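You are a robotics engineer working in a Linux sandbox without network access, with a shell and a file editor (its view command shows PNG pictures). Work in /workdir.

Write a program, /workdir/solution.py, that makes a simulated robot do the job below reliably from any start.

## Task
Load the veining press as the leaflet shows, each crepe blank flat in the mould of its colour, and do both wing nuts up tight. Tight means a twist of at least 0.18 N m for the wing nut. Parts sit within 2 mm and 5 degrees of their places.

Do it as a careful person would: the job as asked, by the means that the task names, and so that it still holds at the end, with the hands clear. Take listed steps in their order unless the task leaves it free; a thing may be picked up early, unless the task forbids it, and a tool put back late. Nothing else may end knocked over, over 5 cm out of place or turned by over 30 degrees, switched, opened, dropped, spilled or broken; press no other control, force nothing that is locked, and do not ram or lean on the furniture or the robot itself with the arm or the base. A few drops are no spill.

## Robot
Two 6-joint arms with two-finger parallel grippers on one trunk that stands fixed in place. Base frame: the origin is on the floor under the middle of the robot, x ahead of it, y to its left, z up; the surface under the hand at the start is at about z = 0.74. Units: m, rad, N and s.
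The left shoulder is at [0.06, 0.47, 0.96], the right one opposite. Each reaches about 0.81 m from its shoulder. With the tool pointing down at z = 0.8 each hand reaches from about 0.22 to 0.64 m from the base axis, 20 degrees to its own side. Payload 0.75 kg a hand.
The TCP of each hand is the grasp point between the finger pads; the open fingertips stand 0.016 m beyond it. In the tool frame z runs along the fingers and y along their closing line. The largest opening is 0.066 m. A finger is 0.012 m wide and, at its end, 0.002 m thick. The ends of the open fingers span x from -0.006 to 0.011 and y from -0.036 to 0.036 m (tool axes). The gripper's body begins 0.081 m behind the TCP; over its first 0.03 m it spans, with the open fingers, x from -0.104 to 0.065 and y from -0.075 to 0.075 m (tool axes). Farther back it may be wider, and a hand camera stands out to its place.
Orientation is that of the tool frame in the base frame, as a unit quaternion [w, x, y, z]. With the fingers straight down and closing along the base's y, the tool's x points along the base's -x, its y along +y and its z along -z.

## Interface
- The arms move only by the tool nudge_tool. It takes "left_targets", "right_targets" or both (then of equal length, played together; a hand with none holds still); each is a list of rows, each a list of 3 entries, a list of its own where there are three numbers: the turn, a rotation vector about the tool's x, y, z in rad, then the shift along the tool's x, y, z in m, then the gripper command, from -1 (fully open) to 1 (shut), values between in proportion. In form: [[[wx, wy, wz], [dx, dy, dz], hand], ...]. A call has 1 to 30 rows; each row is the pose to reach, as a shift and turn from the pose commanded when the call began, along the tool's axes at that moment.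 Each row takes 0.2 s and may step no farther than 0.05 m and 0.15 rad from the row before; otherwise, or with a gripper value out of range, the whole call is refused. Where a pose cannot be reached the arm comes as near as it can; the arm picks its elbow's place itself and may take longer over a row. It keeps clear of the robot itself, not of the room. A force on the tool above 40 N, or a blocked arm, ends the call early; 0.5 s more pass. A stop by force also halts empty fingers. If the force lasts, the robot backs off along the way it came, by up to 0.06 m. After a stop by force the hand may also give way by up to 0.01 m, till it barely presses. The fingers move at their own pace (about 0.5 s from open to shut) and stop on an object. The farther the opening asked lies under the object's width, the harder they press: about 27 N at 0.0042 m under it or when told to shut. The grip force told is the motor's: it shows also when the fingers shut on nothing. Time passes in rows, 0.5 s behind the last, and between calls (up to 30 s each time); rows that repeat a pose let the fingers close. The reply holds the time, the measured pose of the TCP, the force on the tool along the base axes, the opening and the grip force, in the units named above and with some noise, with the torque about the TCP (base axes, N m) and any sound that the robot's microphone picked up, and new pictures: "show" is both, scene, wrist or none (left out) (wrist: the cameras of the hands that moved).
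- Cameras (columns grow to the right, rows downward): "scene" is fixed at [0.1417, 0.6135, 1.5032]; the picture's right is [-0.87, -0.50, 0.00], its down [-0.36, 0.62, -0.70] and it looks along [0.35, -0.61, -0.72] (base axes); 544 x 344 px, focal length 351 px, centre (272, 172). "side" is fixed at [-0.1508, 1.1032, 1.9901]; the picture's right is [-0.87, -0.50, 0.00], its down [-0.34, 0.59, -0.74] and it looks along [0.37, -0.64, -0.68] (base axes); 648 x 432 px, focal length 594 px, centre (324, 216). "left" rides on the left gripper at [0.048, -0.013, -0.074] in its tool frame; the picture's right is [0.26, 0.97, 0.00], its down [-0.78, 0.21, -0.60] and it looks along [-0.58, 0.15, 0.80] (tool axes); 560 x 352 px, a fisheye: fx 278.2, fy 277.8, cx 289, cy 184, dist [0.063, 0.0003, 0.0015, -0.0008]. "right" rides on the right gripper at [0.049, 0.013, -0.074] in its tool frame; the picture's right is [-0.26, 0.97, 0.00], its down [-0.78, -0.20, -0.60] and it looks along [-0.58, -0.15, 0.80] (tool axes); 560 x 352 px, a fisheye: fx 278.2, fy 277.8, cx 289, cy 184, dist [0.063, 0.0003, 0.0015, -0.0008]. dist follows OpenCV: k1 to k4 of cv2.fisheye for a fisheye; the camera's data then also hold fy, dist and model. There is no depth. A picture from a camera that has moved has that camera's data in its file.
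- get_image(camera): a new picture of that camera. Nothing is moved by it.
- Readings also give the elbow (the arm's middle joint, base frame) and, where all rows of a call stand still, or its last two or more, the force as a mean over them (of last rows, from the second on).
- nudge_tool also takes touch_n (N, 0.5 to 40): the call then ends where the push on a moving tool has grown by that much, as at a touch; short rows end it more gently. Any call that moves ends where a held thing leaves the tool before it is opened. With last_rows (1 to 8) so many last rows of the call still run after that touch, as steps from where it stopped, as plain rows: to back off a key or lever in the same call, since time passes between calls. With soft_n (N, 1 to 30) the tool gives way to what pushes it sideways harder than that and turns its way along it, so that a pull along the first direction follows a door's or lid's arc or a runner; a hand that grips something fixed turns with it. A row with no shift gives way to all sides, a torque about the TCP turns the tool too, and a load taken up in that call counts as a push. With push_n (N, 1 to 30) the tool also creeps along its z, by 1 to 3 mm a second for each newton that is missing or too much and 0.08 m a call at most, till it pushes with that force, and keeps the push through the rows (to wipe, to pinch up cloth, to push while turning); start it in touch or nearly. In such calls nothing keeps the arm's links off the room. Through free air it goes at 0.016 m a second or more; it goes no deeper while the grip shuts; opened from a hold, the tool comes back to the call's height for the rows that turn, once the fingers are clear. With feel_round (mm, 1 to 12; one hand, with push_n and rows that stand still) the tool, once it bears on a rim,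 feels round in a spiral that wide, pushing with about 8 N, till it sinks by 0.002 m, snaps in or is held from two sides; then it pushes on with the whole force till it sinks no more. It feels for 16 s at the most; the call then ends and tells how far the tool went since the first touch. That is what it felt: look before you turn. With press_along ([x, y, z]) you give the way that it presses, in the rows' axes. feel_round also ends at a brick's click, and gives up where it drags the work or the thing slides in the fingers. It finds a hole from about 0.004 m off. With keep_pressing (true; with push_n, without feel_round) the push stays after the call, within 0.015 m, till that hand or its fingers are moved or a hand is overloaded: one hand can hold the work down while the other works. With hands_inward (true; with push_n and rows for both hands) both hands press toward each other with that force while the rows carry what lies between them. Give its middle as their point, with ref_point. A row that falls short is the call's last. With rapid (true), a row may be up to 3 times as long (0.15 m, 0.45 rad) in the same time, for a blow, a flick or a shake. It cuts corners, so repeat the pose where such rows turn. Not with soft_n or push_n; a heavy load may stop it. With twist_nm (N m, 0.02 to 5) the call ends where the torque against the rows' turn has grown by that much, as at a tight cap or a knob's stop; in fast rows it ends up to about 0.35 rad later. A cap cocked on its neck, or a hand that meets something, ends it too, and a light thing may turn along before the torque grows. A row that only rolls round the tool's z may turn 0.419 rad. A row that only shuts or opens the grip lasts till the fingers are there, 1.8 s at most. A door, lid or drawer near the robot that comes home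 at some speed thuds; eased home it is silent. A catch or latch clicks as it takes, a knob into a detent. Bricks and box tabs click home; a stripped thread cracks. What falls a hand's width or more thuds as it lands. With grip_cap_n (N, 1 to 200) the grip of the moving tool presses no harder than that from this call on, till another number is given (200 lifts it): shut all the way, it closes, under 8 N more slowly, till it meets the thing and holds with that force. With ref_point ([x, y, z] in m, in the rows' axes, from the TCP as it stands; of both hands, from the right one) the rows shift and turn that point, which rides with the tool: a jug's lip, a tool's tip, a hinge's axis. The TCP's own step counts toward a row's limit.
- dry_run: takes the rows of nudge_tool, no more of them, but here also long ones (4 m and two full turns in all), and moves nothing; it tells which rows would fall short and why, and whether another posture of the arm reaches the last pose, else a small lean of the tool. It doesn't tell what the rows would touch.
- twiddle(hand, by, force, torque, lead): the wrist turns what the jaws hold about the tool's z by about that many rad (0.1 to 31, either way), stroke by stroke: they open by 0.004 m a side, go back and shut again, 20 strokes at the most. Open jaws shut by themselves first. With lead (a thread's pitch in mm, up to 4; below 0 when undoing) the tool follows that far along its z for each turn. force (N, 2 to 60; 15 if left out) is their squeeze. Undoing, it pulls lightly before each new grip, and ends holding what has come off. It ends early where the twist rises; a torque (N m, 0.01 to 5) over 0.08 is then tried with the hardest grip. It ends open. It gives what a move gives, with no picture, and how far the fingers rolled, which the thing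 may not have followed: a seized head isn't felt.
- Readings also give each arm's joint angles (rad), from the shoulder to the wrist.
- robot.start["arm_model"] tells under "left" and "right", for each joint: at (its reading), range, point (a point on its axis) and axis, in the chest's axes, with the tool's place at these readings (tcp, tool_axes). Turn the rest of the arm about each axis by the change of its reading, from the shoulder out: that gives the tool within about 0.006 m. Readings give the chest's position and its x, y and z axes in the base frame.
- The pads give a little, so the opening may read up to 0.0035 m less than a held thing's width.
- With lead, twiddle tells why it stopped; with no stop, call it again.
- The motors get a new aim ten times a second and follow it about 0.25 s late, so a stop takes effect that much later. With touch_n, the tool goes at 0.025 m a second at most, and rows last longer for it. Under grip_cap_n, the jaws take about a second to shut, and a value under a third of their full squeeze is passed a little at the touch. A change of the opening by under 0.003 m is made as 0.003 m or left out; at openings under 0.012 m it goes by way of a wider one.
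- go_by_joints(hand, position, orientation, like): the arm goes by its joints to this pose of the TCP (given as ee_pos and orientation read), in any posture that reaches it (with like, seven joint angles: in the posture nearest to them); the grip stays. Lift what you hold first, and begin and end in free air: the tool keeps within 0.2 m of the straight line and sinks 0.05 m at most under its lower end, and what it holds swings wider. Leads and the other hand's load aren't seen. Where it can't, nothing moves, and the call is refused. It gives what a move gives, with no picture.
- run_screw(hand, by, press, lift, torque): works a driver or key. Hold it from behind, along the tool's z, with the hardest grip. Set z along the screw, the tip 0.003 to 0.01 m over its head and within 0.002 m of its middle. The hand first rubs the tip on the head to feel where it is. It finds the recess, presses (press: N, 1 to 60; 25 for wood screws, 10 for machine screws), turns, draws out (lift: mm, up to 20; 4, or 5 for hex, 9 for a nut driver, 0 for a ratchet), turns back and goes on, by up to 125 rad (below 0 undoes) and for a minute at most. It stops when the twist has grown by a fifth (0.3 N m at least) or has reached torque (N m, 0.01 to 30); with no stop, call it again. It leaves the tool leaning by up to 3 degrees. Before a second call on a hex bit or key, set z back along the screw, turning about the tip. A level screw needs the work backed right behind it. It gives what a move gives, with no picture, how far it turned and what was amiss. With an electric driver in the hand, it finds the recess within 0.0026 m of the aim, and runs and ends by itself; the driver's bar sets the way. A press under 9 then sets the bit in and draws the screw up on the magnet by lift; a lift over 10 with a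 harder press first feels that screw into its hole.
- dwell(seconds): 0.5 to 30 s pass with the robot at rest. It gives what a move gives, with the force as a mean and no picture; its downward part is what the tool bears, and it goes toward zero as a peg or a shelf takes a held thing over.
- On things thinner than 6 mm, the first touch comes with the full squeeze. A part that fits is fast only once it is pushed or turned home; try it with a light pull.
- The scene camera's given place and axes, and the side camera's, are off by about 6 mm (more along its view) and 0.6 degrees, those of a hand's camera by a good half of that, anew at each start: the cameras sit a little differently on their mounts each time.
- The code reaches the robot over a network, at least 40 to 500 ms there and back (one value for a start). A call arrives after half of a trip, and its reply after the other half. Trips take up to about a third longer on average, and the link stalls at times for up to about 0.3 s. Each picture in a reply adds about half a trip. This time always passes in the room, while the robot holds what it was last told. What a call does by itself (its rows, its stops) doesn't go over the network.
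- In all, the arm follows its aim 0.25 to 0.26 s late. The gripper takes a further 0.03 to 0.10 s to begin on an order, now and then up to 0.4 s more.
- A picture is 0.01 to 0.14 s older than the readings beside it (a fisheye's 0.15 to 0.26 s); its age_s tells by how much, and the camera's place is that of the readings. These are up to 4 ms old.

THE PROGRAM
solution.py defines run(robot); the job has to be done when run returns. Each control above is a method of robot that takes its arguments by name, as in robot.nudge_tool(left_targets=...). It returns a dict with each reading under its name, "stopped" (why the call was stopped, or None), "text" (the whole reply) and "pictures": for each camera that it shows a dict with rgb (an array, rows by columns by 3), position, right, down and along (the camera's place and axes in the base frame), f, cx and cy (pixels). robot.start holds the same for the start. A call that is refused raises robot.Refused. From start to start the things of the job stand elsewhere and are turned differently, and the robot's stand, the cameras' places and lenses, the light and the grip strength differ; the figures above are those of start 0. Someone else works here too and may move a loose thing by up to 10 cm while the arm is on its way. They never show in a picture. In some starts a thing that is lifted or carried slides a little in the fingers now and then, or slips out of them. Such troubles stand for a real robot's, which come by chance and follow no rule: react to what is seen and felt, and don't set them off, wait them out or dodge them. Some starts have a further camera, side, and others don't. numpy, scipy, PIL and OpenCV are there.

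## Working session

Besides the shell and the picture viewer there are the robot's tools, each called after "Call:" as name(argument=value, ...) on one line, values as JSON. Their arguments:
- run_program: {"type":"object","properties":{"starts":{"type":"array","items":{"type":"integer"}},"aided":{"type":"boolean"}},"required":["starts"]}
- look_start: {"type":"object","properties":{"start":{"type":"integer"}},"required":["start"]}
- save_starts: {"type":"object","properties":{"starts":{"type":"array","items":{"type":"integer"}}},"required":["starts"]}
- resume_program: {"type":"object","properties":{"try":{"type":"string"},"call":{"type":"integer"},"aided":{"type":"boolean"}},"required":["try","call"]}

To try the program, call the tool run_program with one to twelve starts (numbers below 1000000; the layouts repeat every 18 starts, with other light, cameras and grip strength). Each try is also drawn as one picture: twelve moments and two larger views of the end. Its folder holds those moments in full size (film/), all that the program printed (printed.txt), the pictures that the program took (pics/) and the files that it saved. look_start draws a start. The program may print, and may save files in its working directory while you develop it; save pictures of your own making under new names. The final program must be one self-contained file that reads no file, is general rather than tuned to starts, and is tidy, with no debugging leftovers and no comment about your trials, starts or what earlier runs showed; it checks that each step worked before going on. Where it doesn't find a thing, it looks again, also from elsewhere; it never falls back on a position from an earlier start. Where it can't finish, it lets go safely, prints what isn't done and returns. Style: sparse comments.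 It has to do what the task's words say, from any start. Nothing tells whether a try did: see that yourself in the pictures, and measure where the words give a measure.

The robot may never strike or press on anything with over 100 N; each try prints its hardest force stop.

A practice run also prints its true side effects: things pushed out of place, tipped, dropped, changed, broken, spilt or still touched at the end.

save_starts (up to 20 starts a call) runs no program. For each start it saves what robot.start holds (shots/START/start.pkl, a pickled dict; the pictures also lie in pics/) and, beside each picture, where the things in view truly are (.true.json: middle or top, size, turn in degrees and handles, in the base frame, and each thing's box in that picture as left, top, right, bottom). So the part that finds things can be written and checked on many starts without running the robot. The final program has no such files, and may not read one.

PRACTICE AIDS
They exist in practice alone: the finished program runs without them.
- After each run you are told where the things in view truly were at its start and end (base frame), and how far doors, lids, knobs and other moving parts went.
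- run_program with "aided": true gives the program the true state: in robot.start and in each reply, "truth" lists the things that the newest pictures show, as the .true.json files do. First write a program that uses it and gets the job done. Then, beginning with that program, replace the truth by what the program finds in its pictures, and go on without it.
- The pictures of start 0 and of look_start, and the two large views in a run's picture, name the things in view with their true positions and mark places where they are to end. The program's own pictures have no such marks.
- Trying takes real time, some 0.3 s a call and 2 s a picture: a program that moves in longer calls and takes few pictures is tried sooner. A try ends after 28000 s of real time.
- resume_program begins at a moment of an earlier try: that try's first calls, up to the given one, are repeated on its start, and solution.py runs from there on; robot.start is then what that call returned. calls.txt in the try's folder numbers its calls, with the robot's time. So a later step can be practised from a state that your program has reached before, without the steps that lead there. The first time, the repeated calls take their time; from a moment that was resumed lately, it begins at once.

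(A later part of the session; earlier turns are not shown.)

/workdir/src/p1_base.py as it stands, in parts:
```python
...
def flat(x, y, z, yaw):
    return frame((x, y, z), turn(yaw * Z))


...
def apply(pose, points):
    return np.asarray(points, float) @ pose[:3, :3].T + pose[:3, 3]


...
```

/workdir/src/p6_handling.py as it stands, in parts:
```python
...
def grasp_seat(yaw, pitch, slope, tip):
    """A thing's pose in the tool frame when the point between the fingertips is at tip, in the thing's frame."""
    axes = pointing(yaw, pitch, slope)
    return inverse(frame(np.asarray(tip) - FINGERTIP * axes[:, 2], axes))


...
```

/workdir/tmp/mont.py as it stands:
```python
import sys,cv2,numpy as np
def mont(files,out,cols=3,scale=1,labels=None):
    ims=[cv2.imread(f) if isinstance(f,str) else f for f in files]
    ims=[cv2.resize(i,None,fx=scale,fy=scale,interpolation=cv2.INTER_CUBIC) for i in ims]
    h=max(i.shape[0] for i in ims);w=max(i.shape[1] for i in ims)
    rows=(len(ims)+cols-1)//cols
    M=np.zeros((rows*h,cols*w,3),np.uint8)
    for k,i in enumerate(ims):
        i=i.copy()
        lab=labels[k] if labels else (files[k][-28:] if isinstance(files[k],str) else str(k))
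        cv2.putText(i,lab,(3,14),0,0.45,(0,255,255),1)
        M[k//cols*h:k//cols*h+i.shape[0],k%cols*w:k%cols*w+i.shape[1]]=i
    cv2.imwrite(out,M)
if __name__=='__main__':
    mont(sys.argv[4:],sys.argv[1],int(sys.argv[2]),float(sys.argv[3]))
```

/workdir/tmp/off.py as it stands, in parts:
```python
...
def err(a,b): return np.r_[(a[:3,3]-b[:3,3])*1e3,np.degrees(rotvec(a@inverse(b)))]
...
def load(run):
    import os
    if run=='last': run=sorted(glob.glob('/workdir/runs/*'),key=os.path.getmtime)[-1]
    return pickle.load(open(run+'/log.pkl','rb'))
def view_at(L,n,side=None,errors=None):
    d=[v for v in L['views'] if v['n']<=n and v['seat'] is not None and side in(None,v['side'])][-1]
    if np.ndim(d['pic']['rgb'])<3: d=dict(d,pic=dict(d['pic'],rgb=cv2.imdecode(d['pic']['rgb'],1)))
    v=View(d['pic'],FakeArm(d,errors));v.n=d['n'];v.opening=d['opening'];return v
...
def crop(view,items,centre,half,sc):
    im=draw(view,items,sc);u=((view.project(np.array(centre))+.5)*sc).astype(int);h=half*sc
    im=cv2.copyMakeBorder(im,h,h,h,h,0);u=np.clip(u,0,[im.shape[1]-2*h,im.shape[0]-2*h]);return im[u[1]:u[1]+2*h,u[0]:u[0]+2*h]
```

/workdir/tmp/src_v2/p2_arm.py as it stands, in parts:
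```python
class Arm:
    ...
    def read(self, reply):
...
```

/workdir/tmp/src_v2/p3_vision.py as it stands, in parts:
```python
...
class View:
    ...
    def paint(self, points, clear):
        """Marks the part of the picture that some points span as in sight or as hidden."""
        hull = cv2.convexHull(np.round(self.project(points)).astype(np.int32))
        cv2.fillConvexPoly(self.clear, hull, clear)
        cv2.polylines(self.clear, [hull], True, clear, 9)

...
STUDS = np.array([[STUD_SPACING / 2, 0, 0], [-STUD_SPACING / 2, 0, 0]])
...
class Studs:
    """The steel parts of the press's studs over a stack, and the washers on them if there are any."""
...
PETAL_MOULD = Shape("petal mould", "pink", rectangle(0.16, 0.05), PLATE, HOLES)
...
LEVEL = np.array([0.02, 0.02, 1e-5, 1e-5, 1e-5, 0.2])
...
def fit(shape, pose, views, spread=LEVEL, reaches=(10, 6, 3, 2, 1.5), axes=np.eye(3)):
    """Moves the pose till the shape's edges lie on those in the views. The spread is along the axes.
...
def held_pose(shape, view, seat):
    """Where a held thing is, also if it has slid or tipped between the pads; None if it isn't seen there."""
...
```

View /workdir/tmp/a.png

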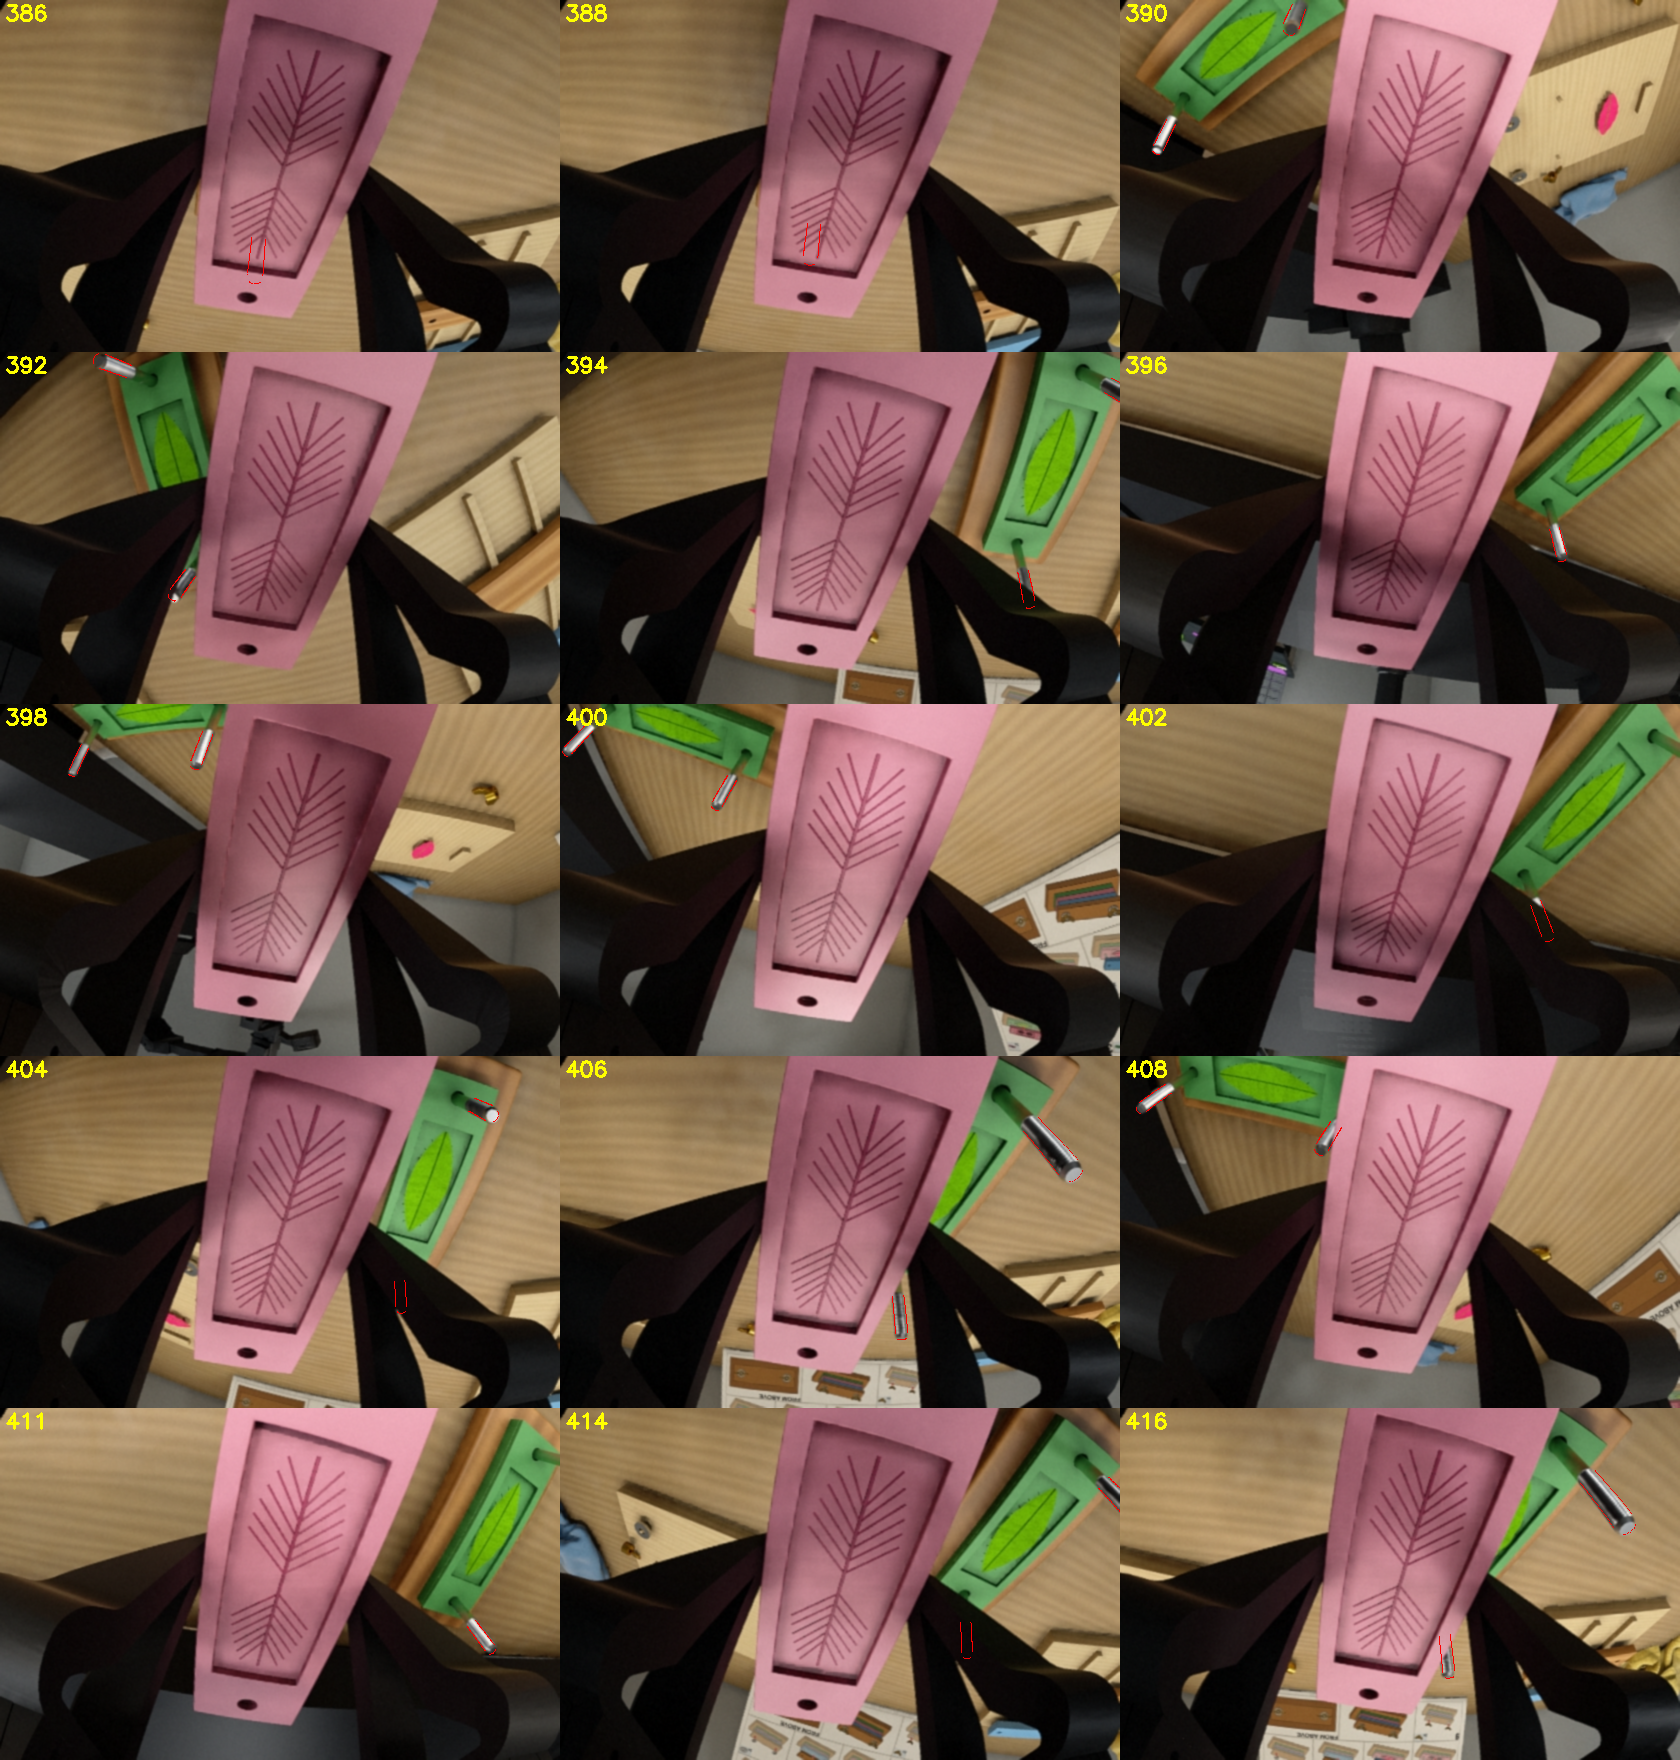

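```bash
cd /workdir && cat > tmp/a8.py <<'E'
exec(open('tmp/off.py').read())
L=load('runs/082_start42')
press=flat(0.3121,-0.0128,0.74,np.radians(172))
seat=None
ims=[]
for pair in ((347,349),(390,392),(398,400),(406,408),(416,419)):
    vs=[view_at(L,n) for n in pair]
    for v in vs:
        for yaw in (0,np.pi):
            p=held_pose(PETAL_MOULD,v,grasp_seat(yaw,-0.1,0,(0,0,-0.003)))
            if p is not None: break
        v.paint(apply(p,PETAL_MOULD.hull),0)
    st=Studs(0.036)
    p,m,s=fit(st,press,vs,LEVEL,(10,6,4,2,1.5))
    print(pair,err(p,press),'m %.2f s %.2f'%(m,s),[('%.2f %.2f'%fit(st,p,[v],np.full(6,1e-6),(1.5,))[1:]) for v in vs],[('%.2f %.2f'%fit(st,p,[v],LEVEL,(3,2,1.5))[1:]) for v in vs])
    for v in vs:
        for k in range(2):
            ims.append(crop(v,[(st,p)],apply(p,STUDS[k]+0.083*Z),40,4))
cv2.imwrite('tmp/a.png',np.vstack([np.hstack(ims[i:i+4]) for i in range(0,len(ims),4)]))
E
python3 tmp/a8.py
```

```text
(347, 349) [ 0.18 -2.29  0.   -0.    0.    0.28] m 0.93 s 0.59 ['0.88 0.63', '0.94 0.58'] ['0.84 0.66', '0.81 0.68']
(390, 392) [ 0.67 -0.08 -0.    0.    0.   -0.41] m 0.94 s 0.55 ['0.99 0.50', '0.92 0.60'] ['0.99 0.50', '0.95 0.62']
(398, 400) [-0.05 -0.98 -0.    0.    0.   -0.27] m 0.85 s 0.55 ['0.91 0.50', '0.81 0.60'] ['1.00 0.50', '0.92 0.61']
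(406, 408) [ 0.33 -0.13 -0.   -0.    0.   -0.34] m 0.99 s 0.59 ['1.00 0.92', '0.93 0.26'] ['1.00 0.92', '1.00 0.25']
(416, 419) [ 0.47 -0.2  -0.    0.   -0.   -0.26] m 0.99 s 0.58 ['0.98 0.66', '1.00 0.50'] ['1.00 0.65', '0.97 0.69']
```

View /workdir/tmp/a.png

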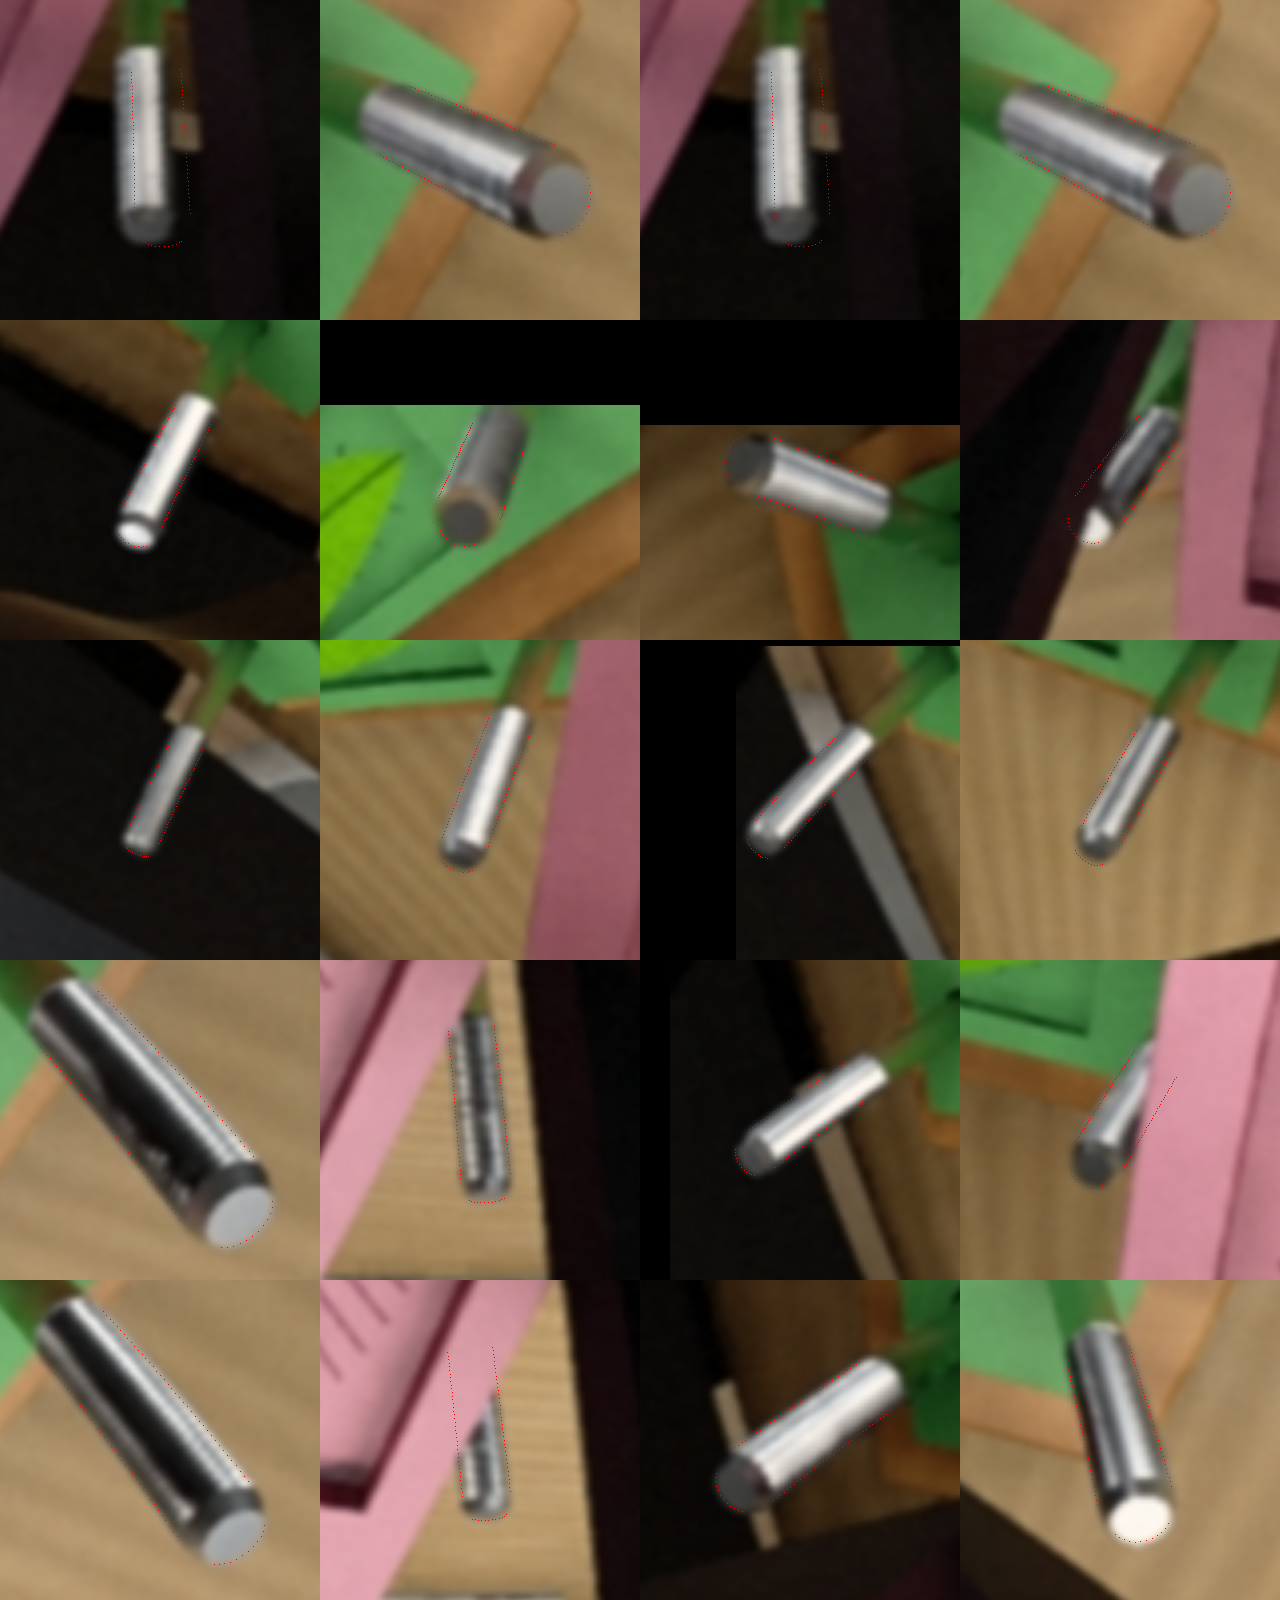

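```bash
cd /workdir; ls; wc -l src/*; cat build.sh; ls runs | tail -20
```

```text
__pycache__
build.sh
dev
pics
runs
shots
solution.py
src
start0
tmp
   183 src/p1_base.py
   200 src/p2_arm.py
   435 src/p3_vision.py
   240 src/p4_nut.py
   301 src/p5_bench.py
   391 src/p6_handling.py
   221 src/p7_nuts.py
   284 src/p8_job.py
  2255 total
#!/bin/sh
cd /workdir; cat src/p[1-8]*.py "$@" > solution.py; python3 -m py_compile solution.py
077_start35
077_start36
077_start37
077_start38
077_start39
077_start40
077_start41
078_start40
079_start40
080_start40
081_start40
082_start42
082_start43
082_start44
082_start45
082_start46
082_start47
082_start48
082_start49
083_start44
```

```bash
cd /workdir; cat src/p1_base.py src/p2_arm.py
```

```text
"""Loads the veining press in the leaflet's order and does both wing nuts up tight."""
import contextlib
import functools
import itertools

import cv2
import numpy as np
from scipy.spatial.transform import Rotation

TABLE, TABLE_EDGE = 0.74, 0.16
BOARD_TOP = TABLE + 0.018
LEAFLET_END, LEAFLET_NORMAL = np.array([0.74, -0.25, TABLE]), np.array([-0.81, 0, 0.58])
X, Y, Z = np.eye(3)


class Trouble(Exception):
    """A step did not work."""


class NotFound(Trouble):
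    """A thing was not seen anywhere."""


# ---------------------------------------------------------------- geometry

def turn(vector):
    vector = np.asarray(vector, float)
    angle = np.sqrt(vector @ vector)
    if angle < 1e-12:
        return np.eye(3)
    x, y, z = vector / angle
    k = np.array([[0, -z, y], [z, 0, -x], [-y, x, 0]])
    return np.eye(3) + np.sin(angle) * k + (1 - np.cos(angle)) * k @ k


def rotvec(matrix):
    return Rotation.from_matrix(matrix[:3, :3]).as_rotvec()


def frame(position=(0, 0, 0), axes=np.eye(3)):
    pose = np.eye(4)
    pose[:3, :3], pose[:3, 3] = axes, position
    return pose


def flat(x, y, z, yaw):
    return frame((x, y, z), turn(yaw * Z))


def twist(vector):
    return frame(vector[:3], turn(vector[3:6]))


def inverse(pose):
    return frame(-pose[:3, 3] @ pose[:3, :3], pose[:3, :3].T)


def apply(pose, points):
    return np.asarray(points, float) @ pose[:3, :3].T + pose[:3, 3]


def shifted(pose, shift):
    return frame(pose[:3, 3] + shift, pose[:3, :3])


def turned(pose, vector, about):
    """The pose after a turn about a point, both given in the base frame."""
    r = turn(vector)
    return frame(about + r @ (pose[:3, 3] - about), r @ pose[:3, :3])


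def nudged(pose, change, axes):
    """The pose after a shift along some axes and a turn about them."""
    return shifted(turned(pose, axes @ change[3:], pose[:3, 3]), axes @ change[:3])


def blend(start, end, part):
    axes = start[:3, :3] @ turn(part * rotvec(inverse(start) @ end))
    return frame(start[:3, 3] + part * (end[:3, 3] - start[:3, 3]), axes)


def apart(a, b):
    """Distance and angle between two poses."""
    return np.linalg.norm(a[:3, 3] - b[:3, 3]), np.linalg.norm(rotvec(inverse(a) @ b))


def yaw_of(pose):
    return np.arctan2(pose[1, 0], pose[0, 0])


def tilt_of(pose):
    return np.arccos(np.clip(pose[2, 2], -1, 1))


def heading(angle):
    return np.array([np.cos(angle), np.sin(angle), 0])


def unit(vector):
    return vector / np.linalg.norm(vector, axis=-1, keepdims=True)


def cheapest_first(options):
    return [option for _, option in sorted(options, key=lambda option: option[0])]


def wrap(angle, period=2 * np.pi):
    return (angle + period / 2) % period - period / 2


def on_table(point):
    """Whether a point lies over the part of the table where things can be, and not in the leaflet's pictures."""
    return TABLE_EDGE < point[0] < (0.84 if point[1] < LEAFLET_END[1] else LEAFLET_END[0]) and abs(point[1]) < 0.6


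def pointing(yaw, pitch=0.0, slope=0.0):
    """Axes of a tool that points down with its camera looking along yaw.

    Pitch swings the fingertips forward about the closing line, slope swings them to the left.
    """
    return turn(yaw * Z) @ turn(slope * X) @ turn(-pitch * Y) @ np.diag([-1.0, 1, -1])


# ---------------------------------------------------------------- arm model

UPPER_ARM, FOREARM, HAND, KINK = 0.30585, 0.3, 0.19974, 0.19595
FINGERTIP, WIDEST, STRETCH = 0.016, 0.066, 0.597
LOWEST = np.array([-2.9, -1.7, 0.46, -2.9, 0.12, -2.98])
HIGHEST = np.array([2.9, 1.205, 2.9, 2.9, 2.13, 2.98])
SAG = np.array([0, 2.9, 2.2, 3.0, 3.0, 0]) * 1e-3
FRICTION = np.array([5.5, 1.5, 3.0, 4.5, 5.0, 6.0]) * 1e-3
FRICTION_PER_LOAD = np.array([0, 1.5, 1.2, 1.5, 1.5, 0]) * 1e-3
JOG_SCATTER = np.array([1.2, 1.5, 1.8, 1.2, 1.2, 1.2]) * 1e-3

# What is calibrated: joint zeros, the camera's seat, its lens, and the arm's mount.
JOINTS, CAMERA, LENS, MOUNT = slice(0, 6), slice(6, 12), slice(12, 15), slice(15, 21)
ERROR_SPREAD = np.r_[0.002, 0.02, 0.02, 0.04, 0.04, 0.06, [0.004] * 3, [0.007] * 3,
                     2.5, 2.5, 0.005, 1e-6, 1e-6, 0.003, 0.01, 0.01, 1e-6]


def chain(shoulder, q):
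    """Points on the joints' axes, the axes, and the pose of the TCP."""
    waist = turn(q[0] * Z)
    elbow = shoulder + UPPER_ARM * (waist @ turn((q[1] + KINK) * Y))[:, 2]
    forearm = waist @ turn((q[1] + q[2]) * Y)
    wrist = elbow + FOREARM * forearm[:, 2]
    rolled = forearm @ turn(q[3] * Z)
    tool = rolled @ turn(q[4] * Y) @ turn(q[5] * Z)
    points = np.array([shoulder, shoulder, elbow, wrist, wrist, wrist])
    axes = np.array([Z, waist[:, 1], waist[:, 1], forearm[:, 2], rolled[:, 1], tool[:, 2]])
    return points, axes, frame(wrist + HAND * tool[:, 2], tool)


def forward(shoulder, q):
    return chain(shoulder, q)[2]


def jacobian(shoulder, q, point):
    points, axes, _ = chain(shoulder, q)
    return np.vstack([np.cross(axes, point - points).T, axes.T])


def solve_joints(shoulder, pose):
    wrist = pose[:3, 3] - HAND * pose[:3, 2] - shoulder
    cosine = (wrist @ wrist - UPPER_ARM ** 2 - FOREARM ** 2) / (2 * UPPER_ARM * FOREARM)
    bend = np.arccos(np.clip(cosine, -1, 1))
    waist = np.arctan2(wrist[1], wrist[0])
    lift = (np.arctan2(np.hypot(wrist[0], wrist[1]), wrist[2]) - KINK
            - np.arctan2(FOREARM * np.sin(bend), UPPER_ARM + FOREARM * np.cos(bend)))
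    m = (turn(waist * Z) @ turn((lift + bend + KINK) * Y)).T @ pose[:3, :3]
    return np.array([waist, lift, bend + KINK, np.arctan2(m[1, 2], m[0, 2]),
                     np.arccos(np.clip(m[2, 2], -1, 1)), np.arctan2(m[2, 1], -m[2, 0])])


def gravity_load(shoulder, q):
    points, axes, tool = chain(shoulder, q)
    hand = points[3] + 0.09 * tool[:3, 2] - 0.015 * tool[:3, 0]
    load = np.zeros(6)
    for centre, mass, joints in ((points[1:3].mean(0), 0.8, 2), (points[2:4].mean(0), 0.7, 3), (hand, 0.9, 6)):
        load[:joints] += (axes * np.cross(centre - points, -9.81 * mass * Z)).sum(1)[:joints]
    return load


class Arm:
    """One arm, steered joint by joint so that sag, friction and joint offsets can be made up for."""

    def __init__(self, robot, side):
        self.robot, self.side = robot, side
        self.sign = 1 if side == "left" else -1
        self.shoulder = np.array([0.06, 0.47 * self.sign, 0.96])
        self.joint_signs = np.array([-1, 1, 1, -1, 1, -1]) if side == "left" else np.ones(6)
        self.errors = np.zeros(len(ERROR_SPREAD))
        self.groups = []
        self.table_tones = None
        self.trim = np.zeros(6)
        self.width, self.pressing = WIDEST, 0
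        self.read(robot.start)
        self.goal, self.aim = self.q.copy(), self.q.copy()
        self.seat = inverse(self.pose) @ camera_of(robot.start["pictures"][side])
        self.view = None
        self.held, self.pinched = None, 0.0

    def read(self, reply):
        self.reply = reply
        w, x, y, z = reply[self.side + "_orientation"]
        told = frame(reply[self.side + "_ee_pos"], Rotation.from_quat([x, y, z, w]).as_matrix())
        q = np.delete(reply[self.side + "_joint angles"], 2) * self.joint_signs
        pose = forward(self.shoulder, q)
        weights = np.repeat([1 / 0.00006, 1 / 0.0006], 3)
        miss = np.r_[told[:3, 3] - pose[:3, 3], rotvec(told @ inverse(pose))] * weights
        j = jacobian(self.shoulder, q, pose[:3, 3]) * weights[:, None]
        self.q = q + np.linalg.solve(j.T @ j + np.eye(6) / 0.0004 ** 2, j.T @ miss)
        self.opening = reply[self.side + "_opening"]

    def mount(self, errors):
        foot = np.r_[self.shoulder[:2], TABLE]
        return frame(foot) @ twist(errors[MOUNT]) @ frame(-foot)

    def swivel(self, angle):
        """Corrects the waist's zero. Returns the motion that this gives all that the arm has measured."""
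        before = self.mount(self.errors)
        self.errors[MOUNT][3:] = rotvec(turn(angle * Z) @ before[:3, :3])
        motion = turned(np.eye(4), angle * Z, self.shoulder)
        for group in self.groups:
            group[0] = motion @ group[0]
        return motion

    def placed(self, q, errors=None):
        """Where the tool truly is at these readings."""
        errors = self.errors if errors is None else errors
        return self.mount(errors) @ forward(self.shoulder, q + errors[JOINTS])

    @property
    def pose(self):
        return self.placed(self.q)

    @property
    def target(self):
        return self.placed(self.goal)

    def joints(self, pose):
        return solve_joints(self.shoulder, inverse(self.mount(self.errors)) @ pose) - self.errors[JOINTS]

    def reaches(self, pose, margin=0.0):
        q = self.joints(pose)
        return all(np.all((LOWEST + margin < v) & (v < HIGHEST - margin)) for v in (q, q + self.errors[JOINTS]))

    def resting(self, q):
        """The aim that holds the joints here with no load on their friction."""
        load = gravity_load(self.shoulder, q)
        if self.pressing:
            load += self.pressing * jacobian(self.shoulder, q, forward(self.shoulder, q)[:3, 3])[2]
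        return q - SAG * load - self.trim

    def drag(self, q):
        return FRICTION + FRICTION_PER_LOAD * abs(gravity_load(self.shoulder, q))

    def send(self, aims, **options):
        """Plays joint aims as rows. Returns False if the robot ended a call early."""
        steps = []
        for aim in aims:
            last = steps[-1] if steps else self.aim
            distance, angle = apart(forward(self.shoulder, last), forward(self.shoulder, aim))
            count = int(max(distance / 0.044, angle / 0.135)) + 1
            steps += [last + (aim - last) * (k + 1) / count for k in range(count)]
        for first in range(0, len(steps), 30):
            part = steps[first:first + 30]
            origin = inverse(forward(self.shoulder, self.aim))
            moves = [origin @ forward(self.shoulder, aim) for aim in part]
            if not self.call([(rotvec(m), m[:3, 3]) for m in moves], part[-1], **options):
                return False
        return True

    def call(self, moves, aim, **options):
        grip = float(np.clip(1 - 2 * self.width / WIDEST, -1, 1))
        rows = [[[float(v) for v in spin], [float(v) for v in shift], grip] for spin, shift in moves]
        self.read(self.robot.nudge_tool(**{self.side + "_targets": rows}, **options))
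        self.aim = aim
        if self.reply["stopped"] or "out of reach" in self.reply["text"]:
            self.goal, self.aim = self.q.copy(), self.resting(self.q)
            return False
        return True

    def follow(self, path, ease=True, **options):
        """Runs through joint readings, each aim set ahead against the friction, and eases off at the end."""
        aims = []
        for q in path:
            aims.append(self.resting(q) + self.drag(q) * np.clip((q - self.goal) / 3e-4, -1, 1))
            self.goal = q
        return self.send(aims + [self.resting(self.goal)] * ease, **options)

    def between(self, start, end):
        """Joint readings along a straight line."""
        distance, angle = apart(start, end)
        count = int(max(distance / 0.01, angle / 0.05)) + 1
        return [self.joints(blend(start, end, (k + 1) / count)) for k in range(count)]

    def run_through(self, path, step=0.04, **options):
        """Follows a path at so much a row, starting and ending gently."""
        path = np.array([self.goal] + list(path))
        poses = [forward(self.shoulder, q) for q in path]
        lengths = np.cumsum([0] + [max(d, a * 0.32) + 1e-7 for d, a in map(apart, poses, poses[1:])])
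        for count in range(1, 400):
            rows = np.arange(1, count + 1)
            speeds = np.minimum(step, np.minimum(0.012 * rows, 0.003 * rows[::-1] ** 1.6))
            if speeds.sum() >= lengths[-1]:
                break
        marks = np.cumsum(speeds) * lengths[-1] / speeds.sum()
        return self.follow(np.array([np.interp(marks, lengths, joint) for joint in path.T]).T, **options)

    def line(self, pose, step=0.04, **options):
        if not self.reaches(pose, -0.02):
            raise Trouble(f"the {self.side} arm does not reach")
        return self.run_through(self.between(self.target, pose), step, **options)

    def settle(self, pose, within=0.001, points=((0, 0, FINGERTIP),), tries=8, height=0.5):
        """Jogs the joints, the wrist's rather than the others, till some points of the tool are at their places."""
        gain, last, weights = np.array([1, 1.25, 1, 1, 1, 1]), np.zeros(6), np.array([1, 1, height])
        for left in range(tries, -1, -1):
            now = apply(self.pose, points)
            off, askew = (apply(pose, points) - now) * weights, rotvec(pose @ inverse(self.pose))
            if np.linalg.norm(off, axis=1).max() < within and np.linalg.norm(askew) < 0.02 or not left:
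                break
            slopes = [jacobian(self.shoulder, self.q, point) for point in now]
            rows = np.vstack([j[:3] * weights[:, None] for j in slopes] + [0.03 * slopes[0][3:]])
            wanted, options = np.r_[off.ravel(), 0.03 * askew], []
            for chosen in itertools.product((0, 1), repeat=6):
                used = rows * chosen
                step = np.linalg.solve(used.T @ used + 1e-5 * np.eye(6), used.T @ wanted)
                options.append((np.sum((rows @ step - wanted) ** 2) + np.sum((used * JOG_SCATTER) ** 2), step))
            step = cheapest_first(options)[0]
            way = np.sign(step)
            gain, last = gain + 0.15 * (way * last > 0) - 0.1 * (way * last < 0), way
            goal = self.q + step
            if not self.send([self.resting(goal) + gain * way * self.drag(goal), self.resting(goal)]):
                break
            self.trim += 0.1 * abs(way) * np.clip(self.q - goal, -0.005, 0.005)
        self.goal = self.q.copy()
        return np.linalg.norm(off, axis=1).max()

    def push(self, force):
        """Presses straight down on what the tool touches; with no force, stops pressing."""
        self.goal, self.pressing = self.q.copy(), force
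        self.send([(self.aim + self.resting(self.q)) / 2, self.resting(self.q)])

    def roll(self, angle, step=0.3, **options):
        """Turns the last joint alone. Returns False if that was stopped."""
        count = int(abs(angle) / step) + 1
        self.goal = self.goal + angle * np.eye(6)[5]
        moves = [(angle * (k + 1) / count * Z, 0 * Z) for k in range(count)]
        return self.call(moves, self.aim + angle * np.eye(6)[5], **options)

    @property
    def torque(self):
        """What resists a clockwise turn of the downward tool."""
        return self.reply[self.side + "_torque"][2]

    def grip(self, width, force=200):
        self.width, self.view = width, None
        return self.send([self.aim] * 2, grip_cap_n=force)

    def look(self):
        """A picture taken while the arm stood still."""
        for _ in range(4):
            before = self.pose
            self.send([self.aim], show="wrist")
            distance, angle = apart(before, self.pose)
            if distance < 0.0004 and angle < 0.0015:
                break
        self.view = View(self.reply["pictures"][self.side], self)
        return self.view

    def resync(self):
        """Makes the robot's commanded pose known again. Only for free air."""
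        aim = self.resting(self.q)
        pose = forward(self.shoulder, aim)
        x, y, z, w = Rotation.from_matrix(pose[:3, :3]).as_quat()
        like = np.insert(aim * self.joint_signs, 2, 0)
        self.read(self.robot.go_by_joints(hand=self.side, position=pose[:3, 3].tolist(),
                                          orientation=[float(v) for v in (w, x, y, z)], like=like.tolist()))
        self.goal, self.aim = self.q.copy(), aim
```

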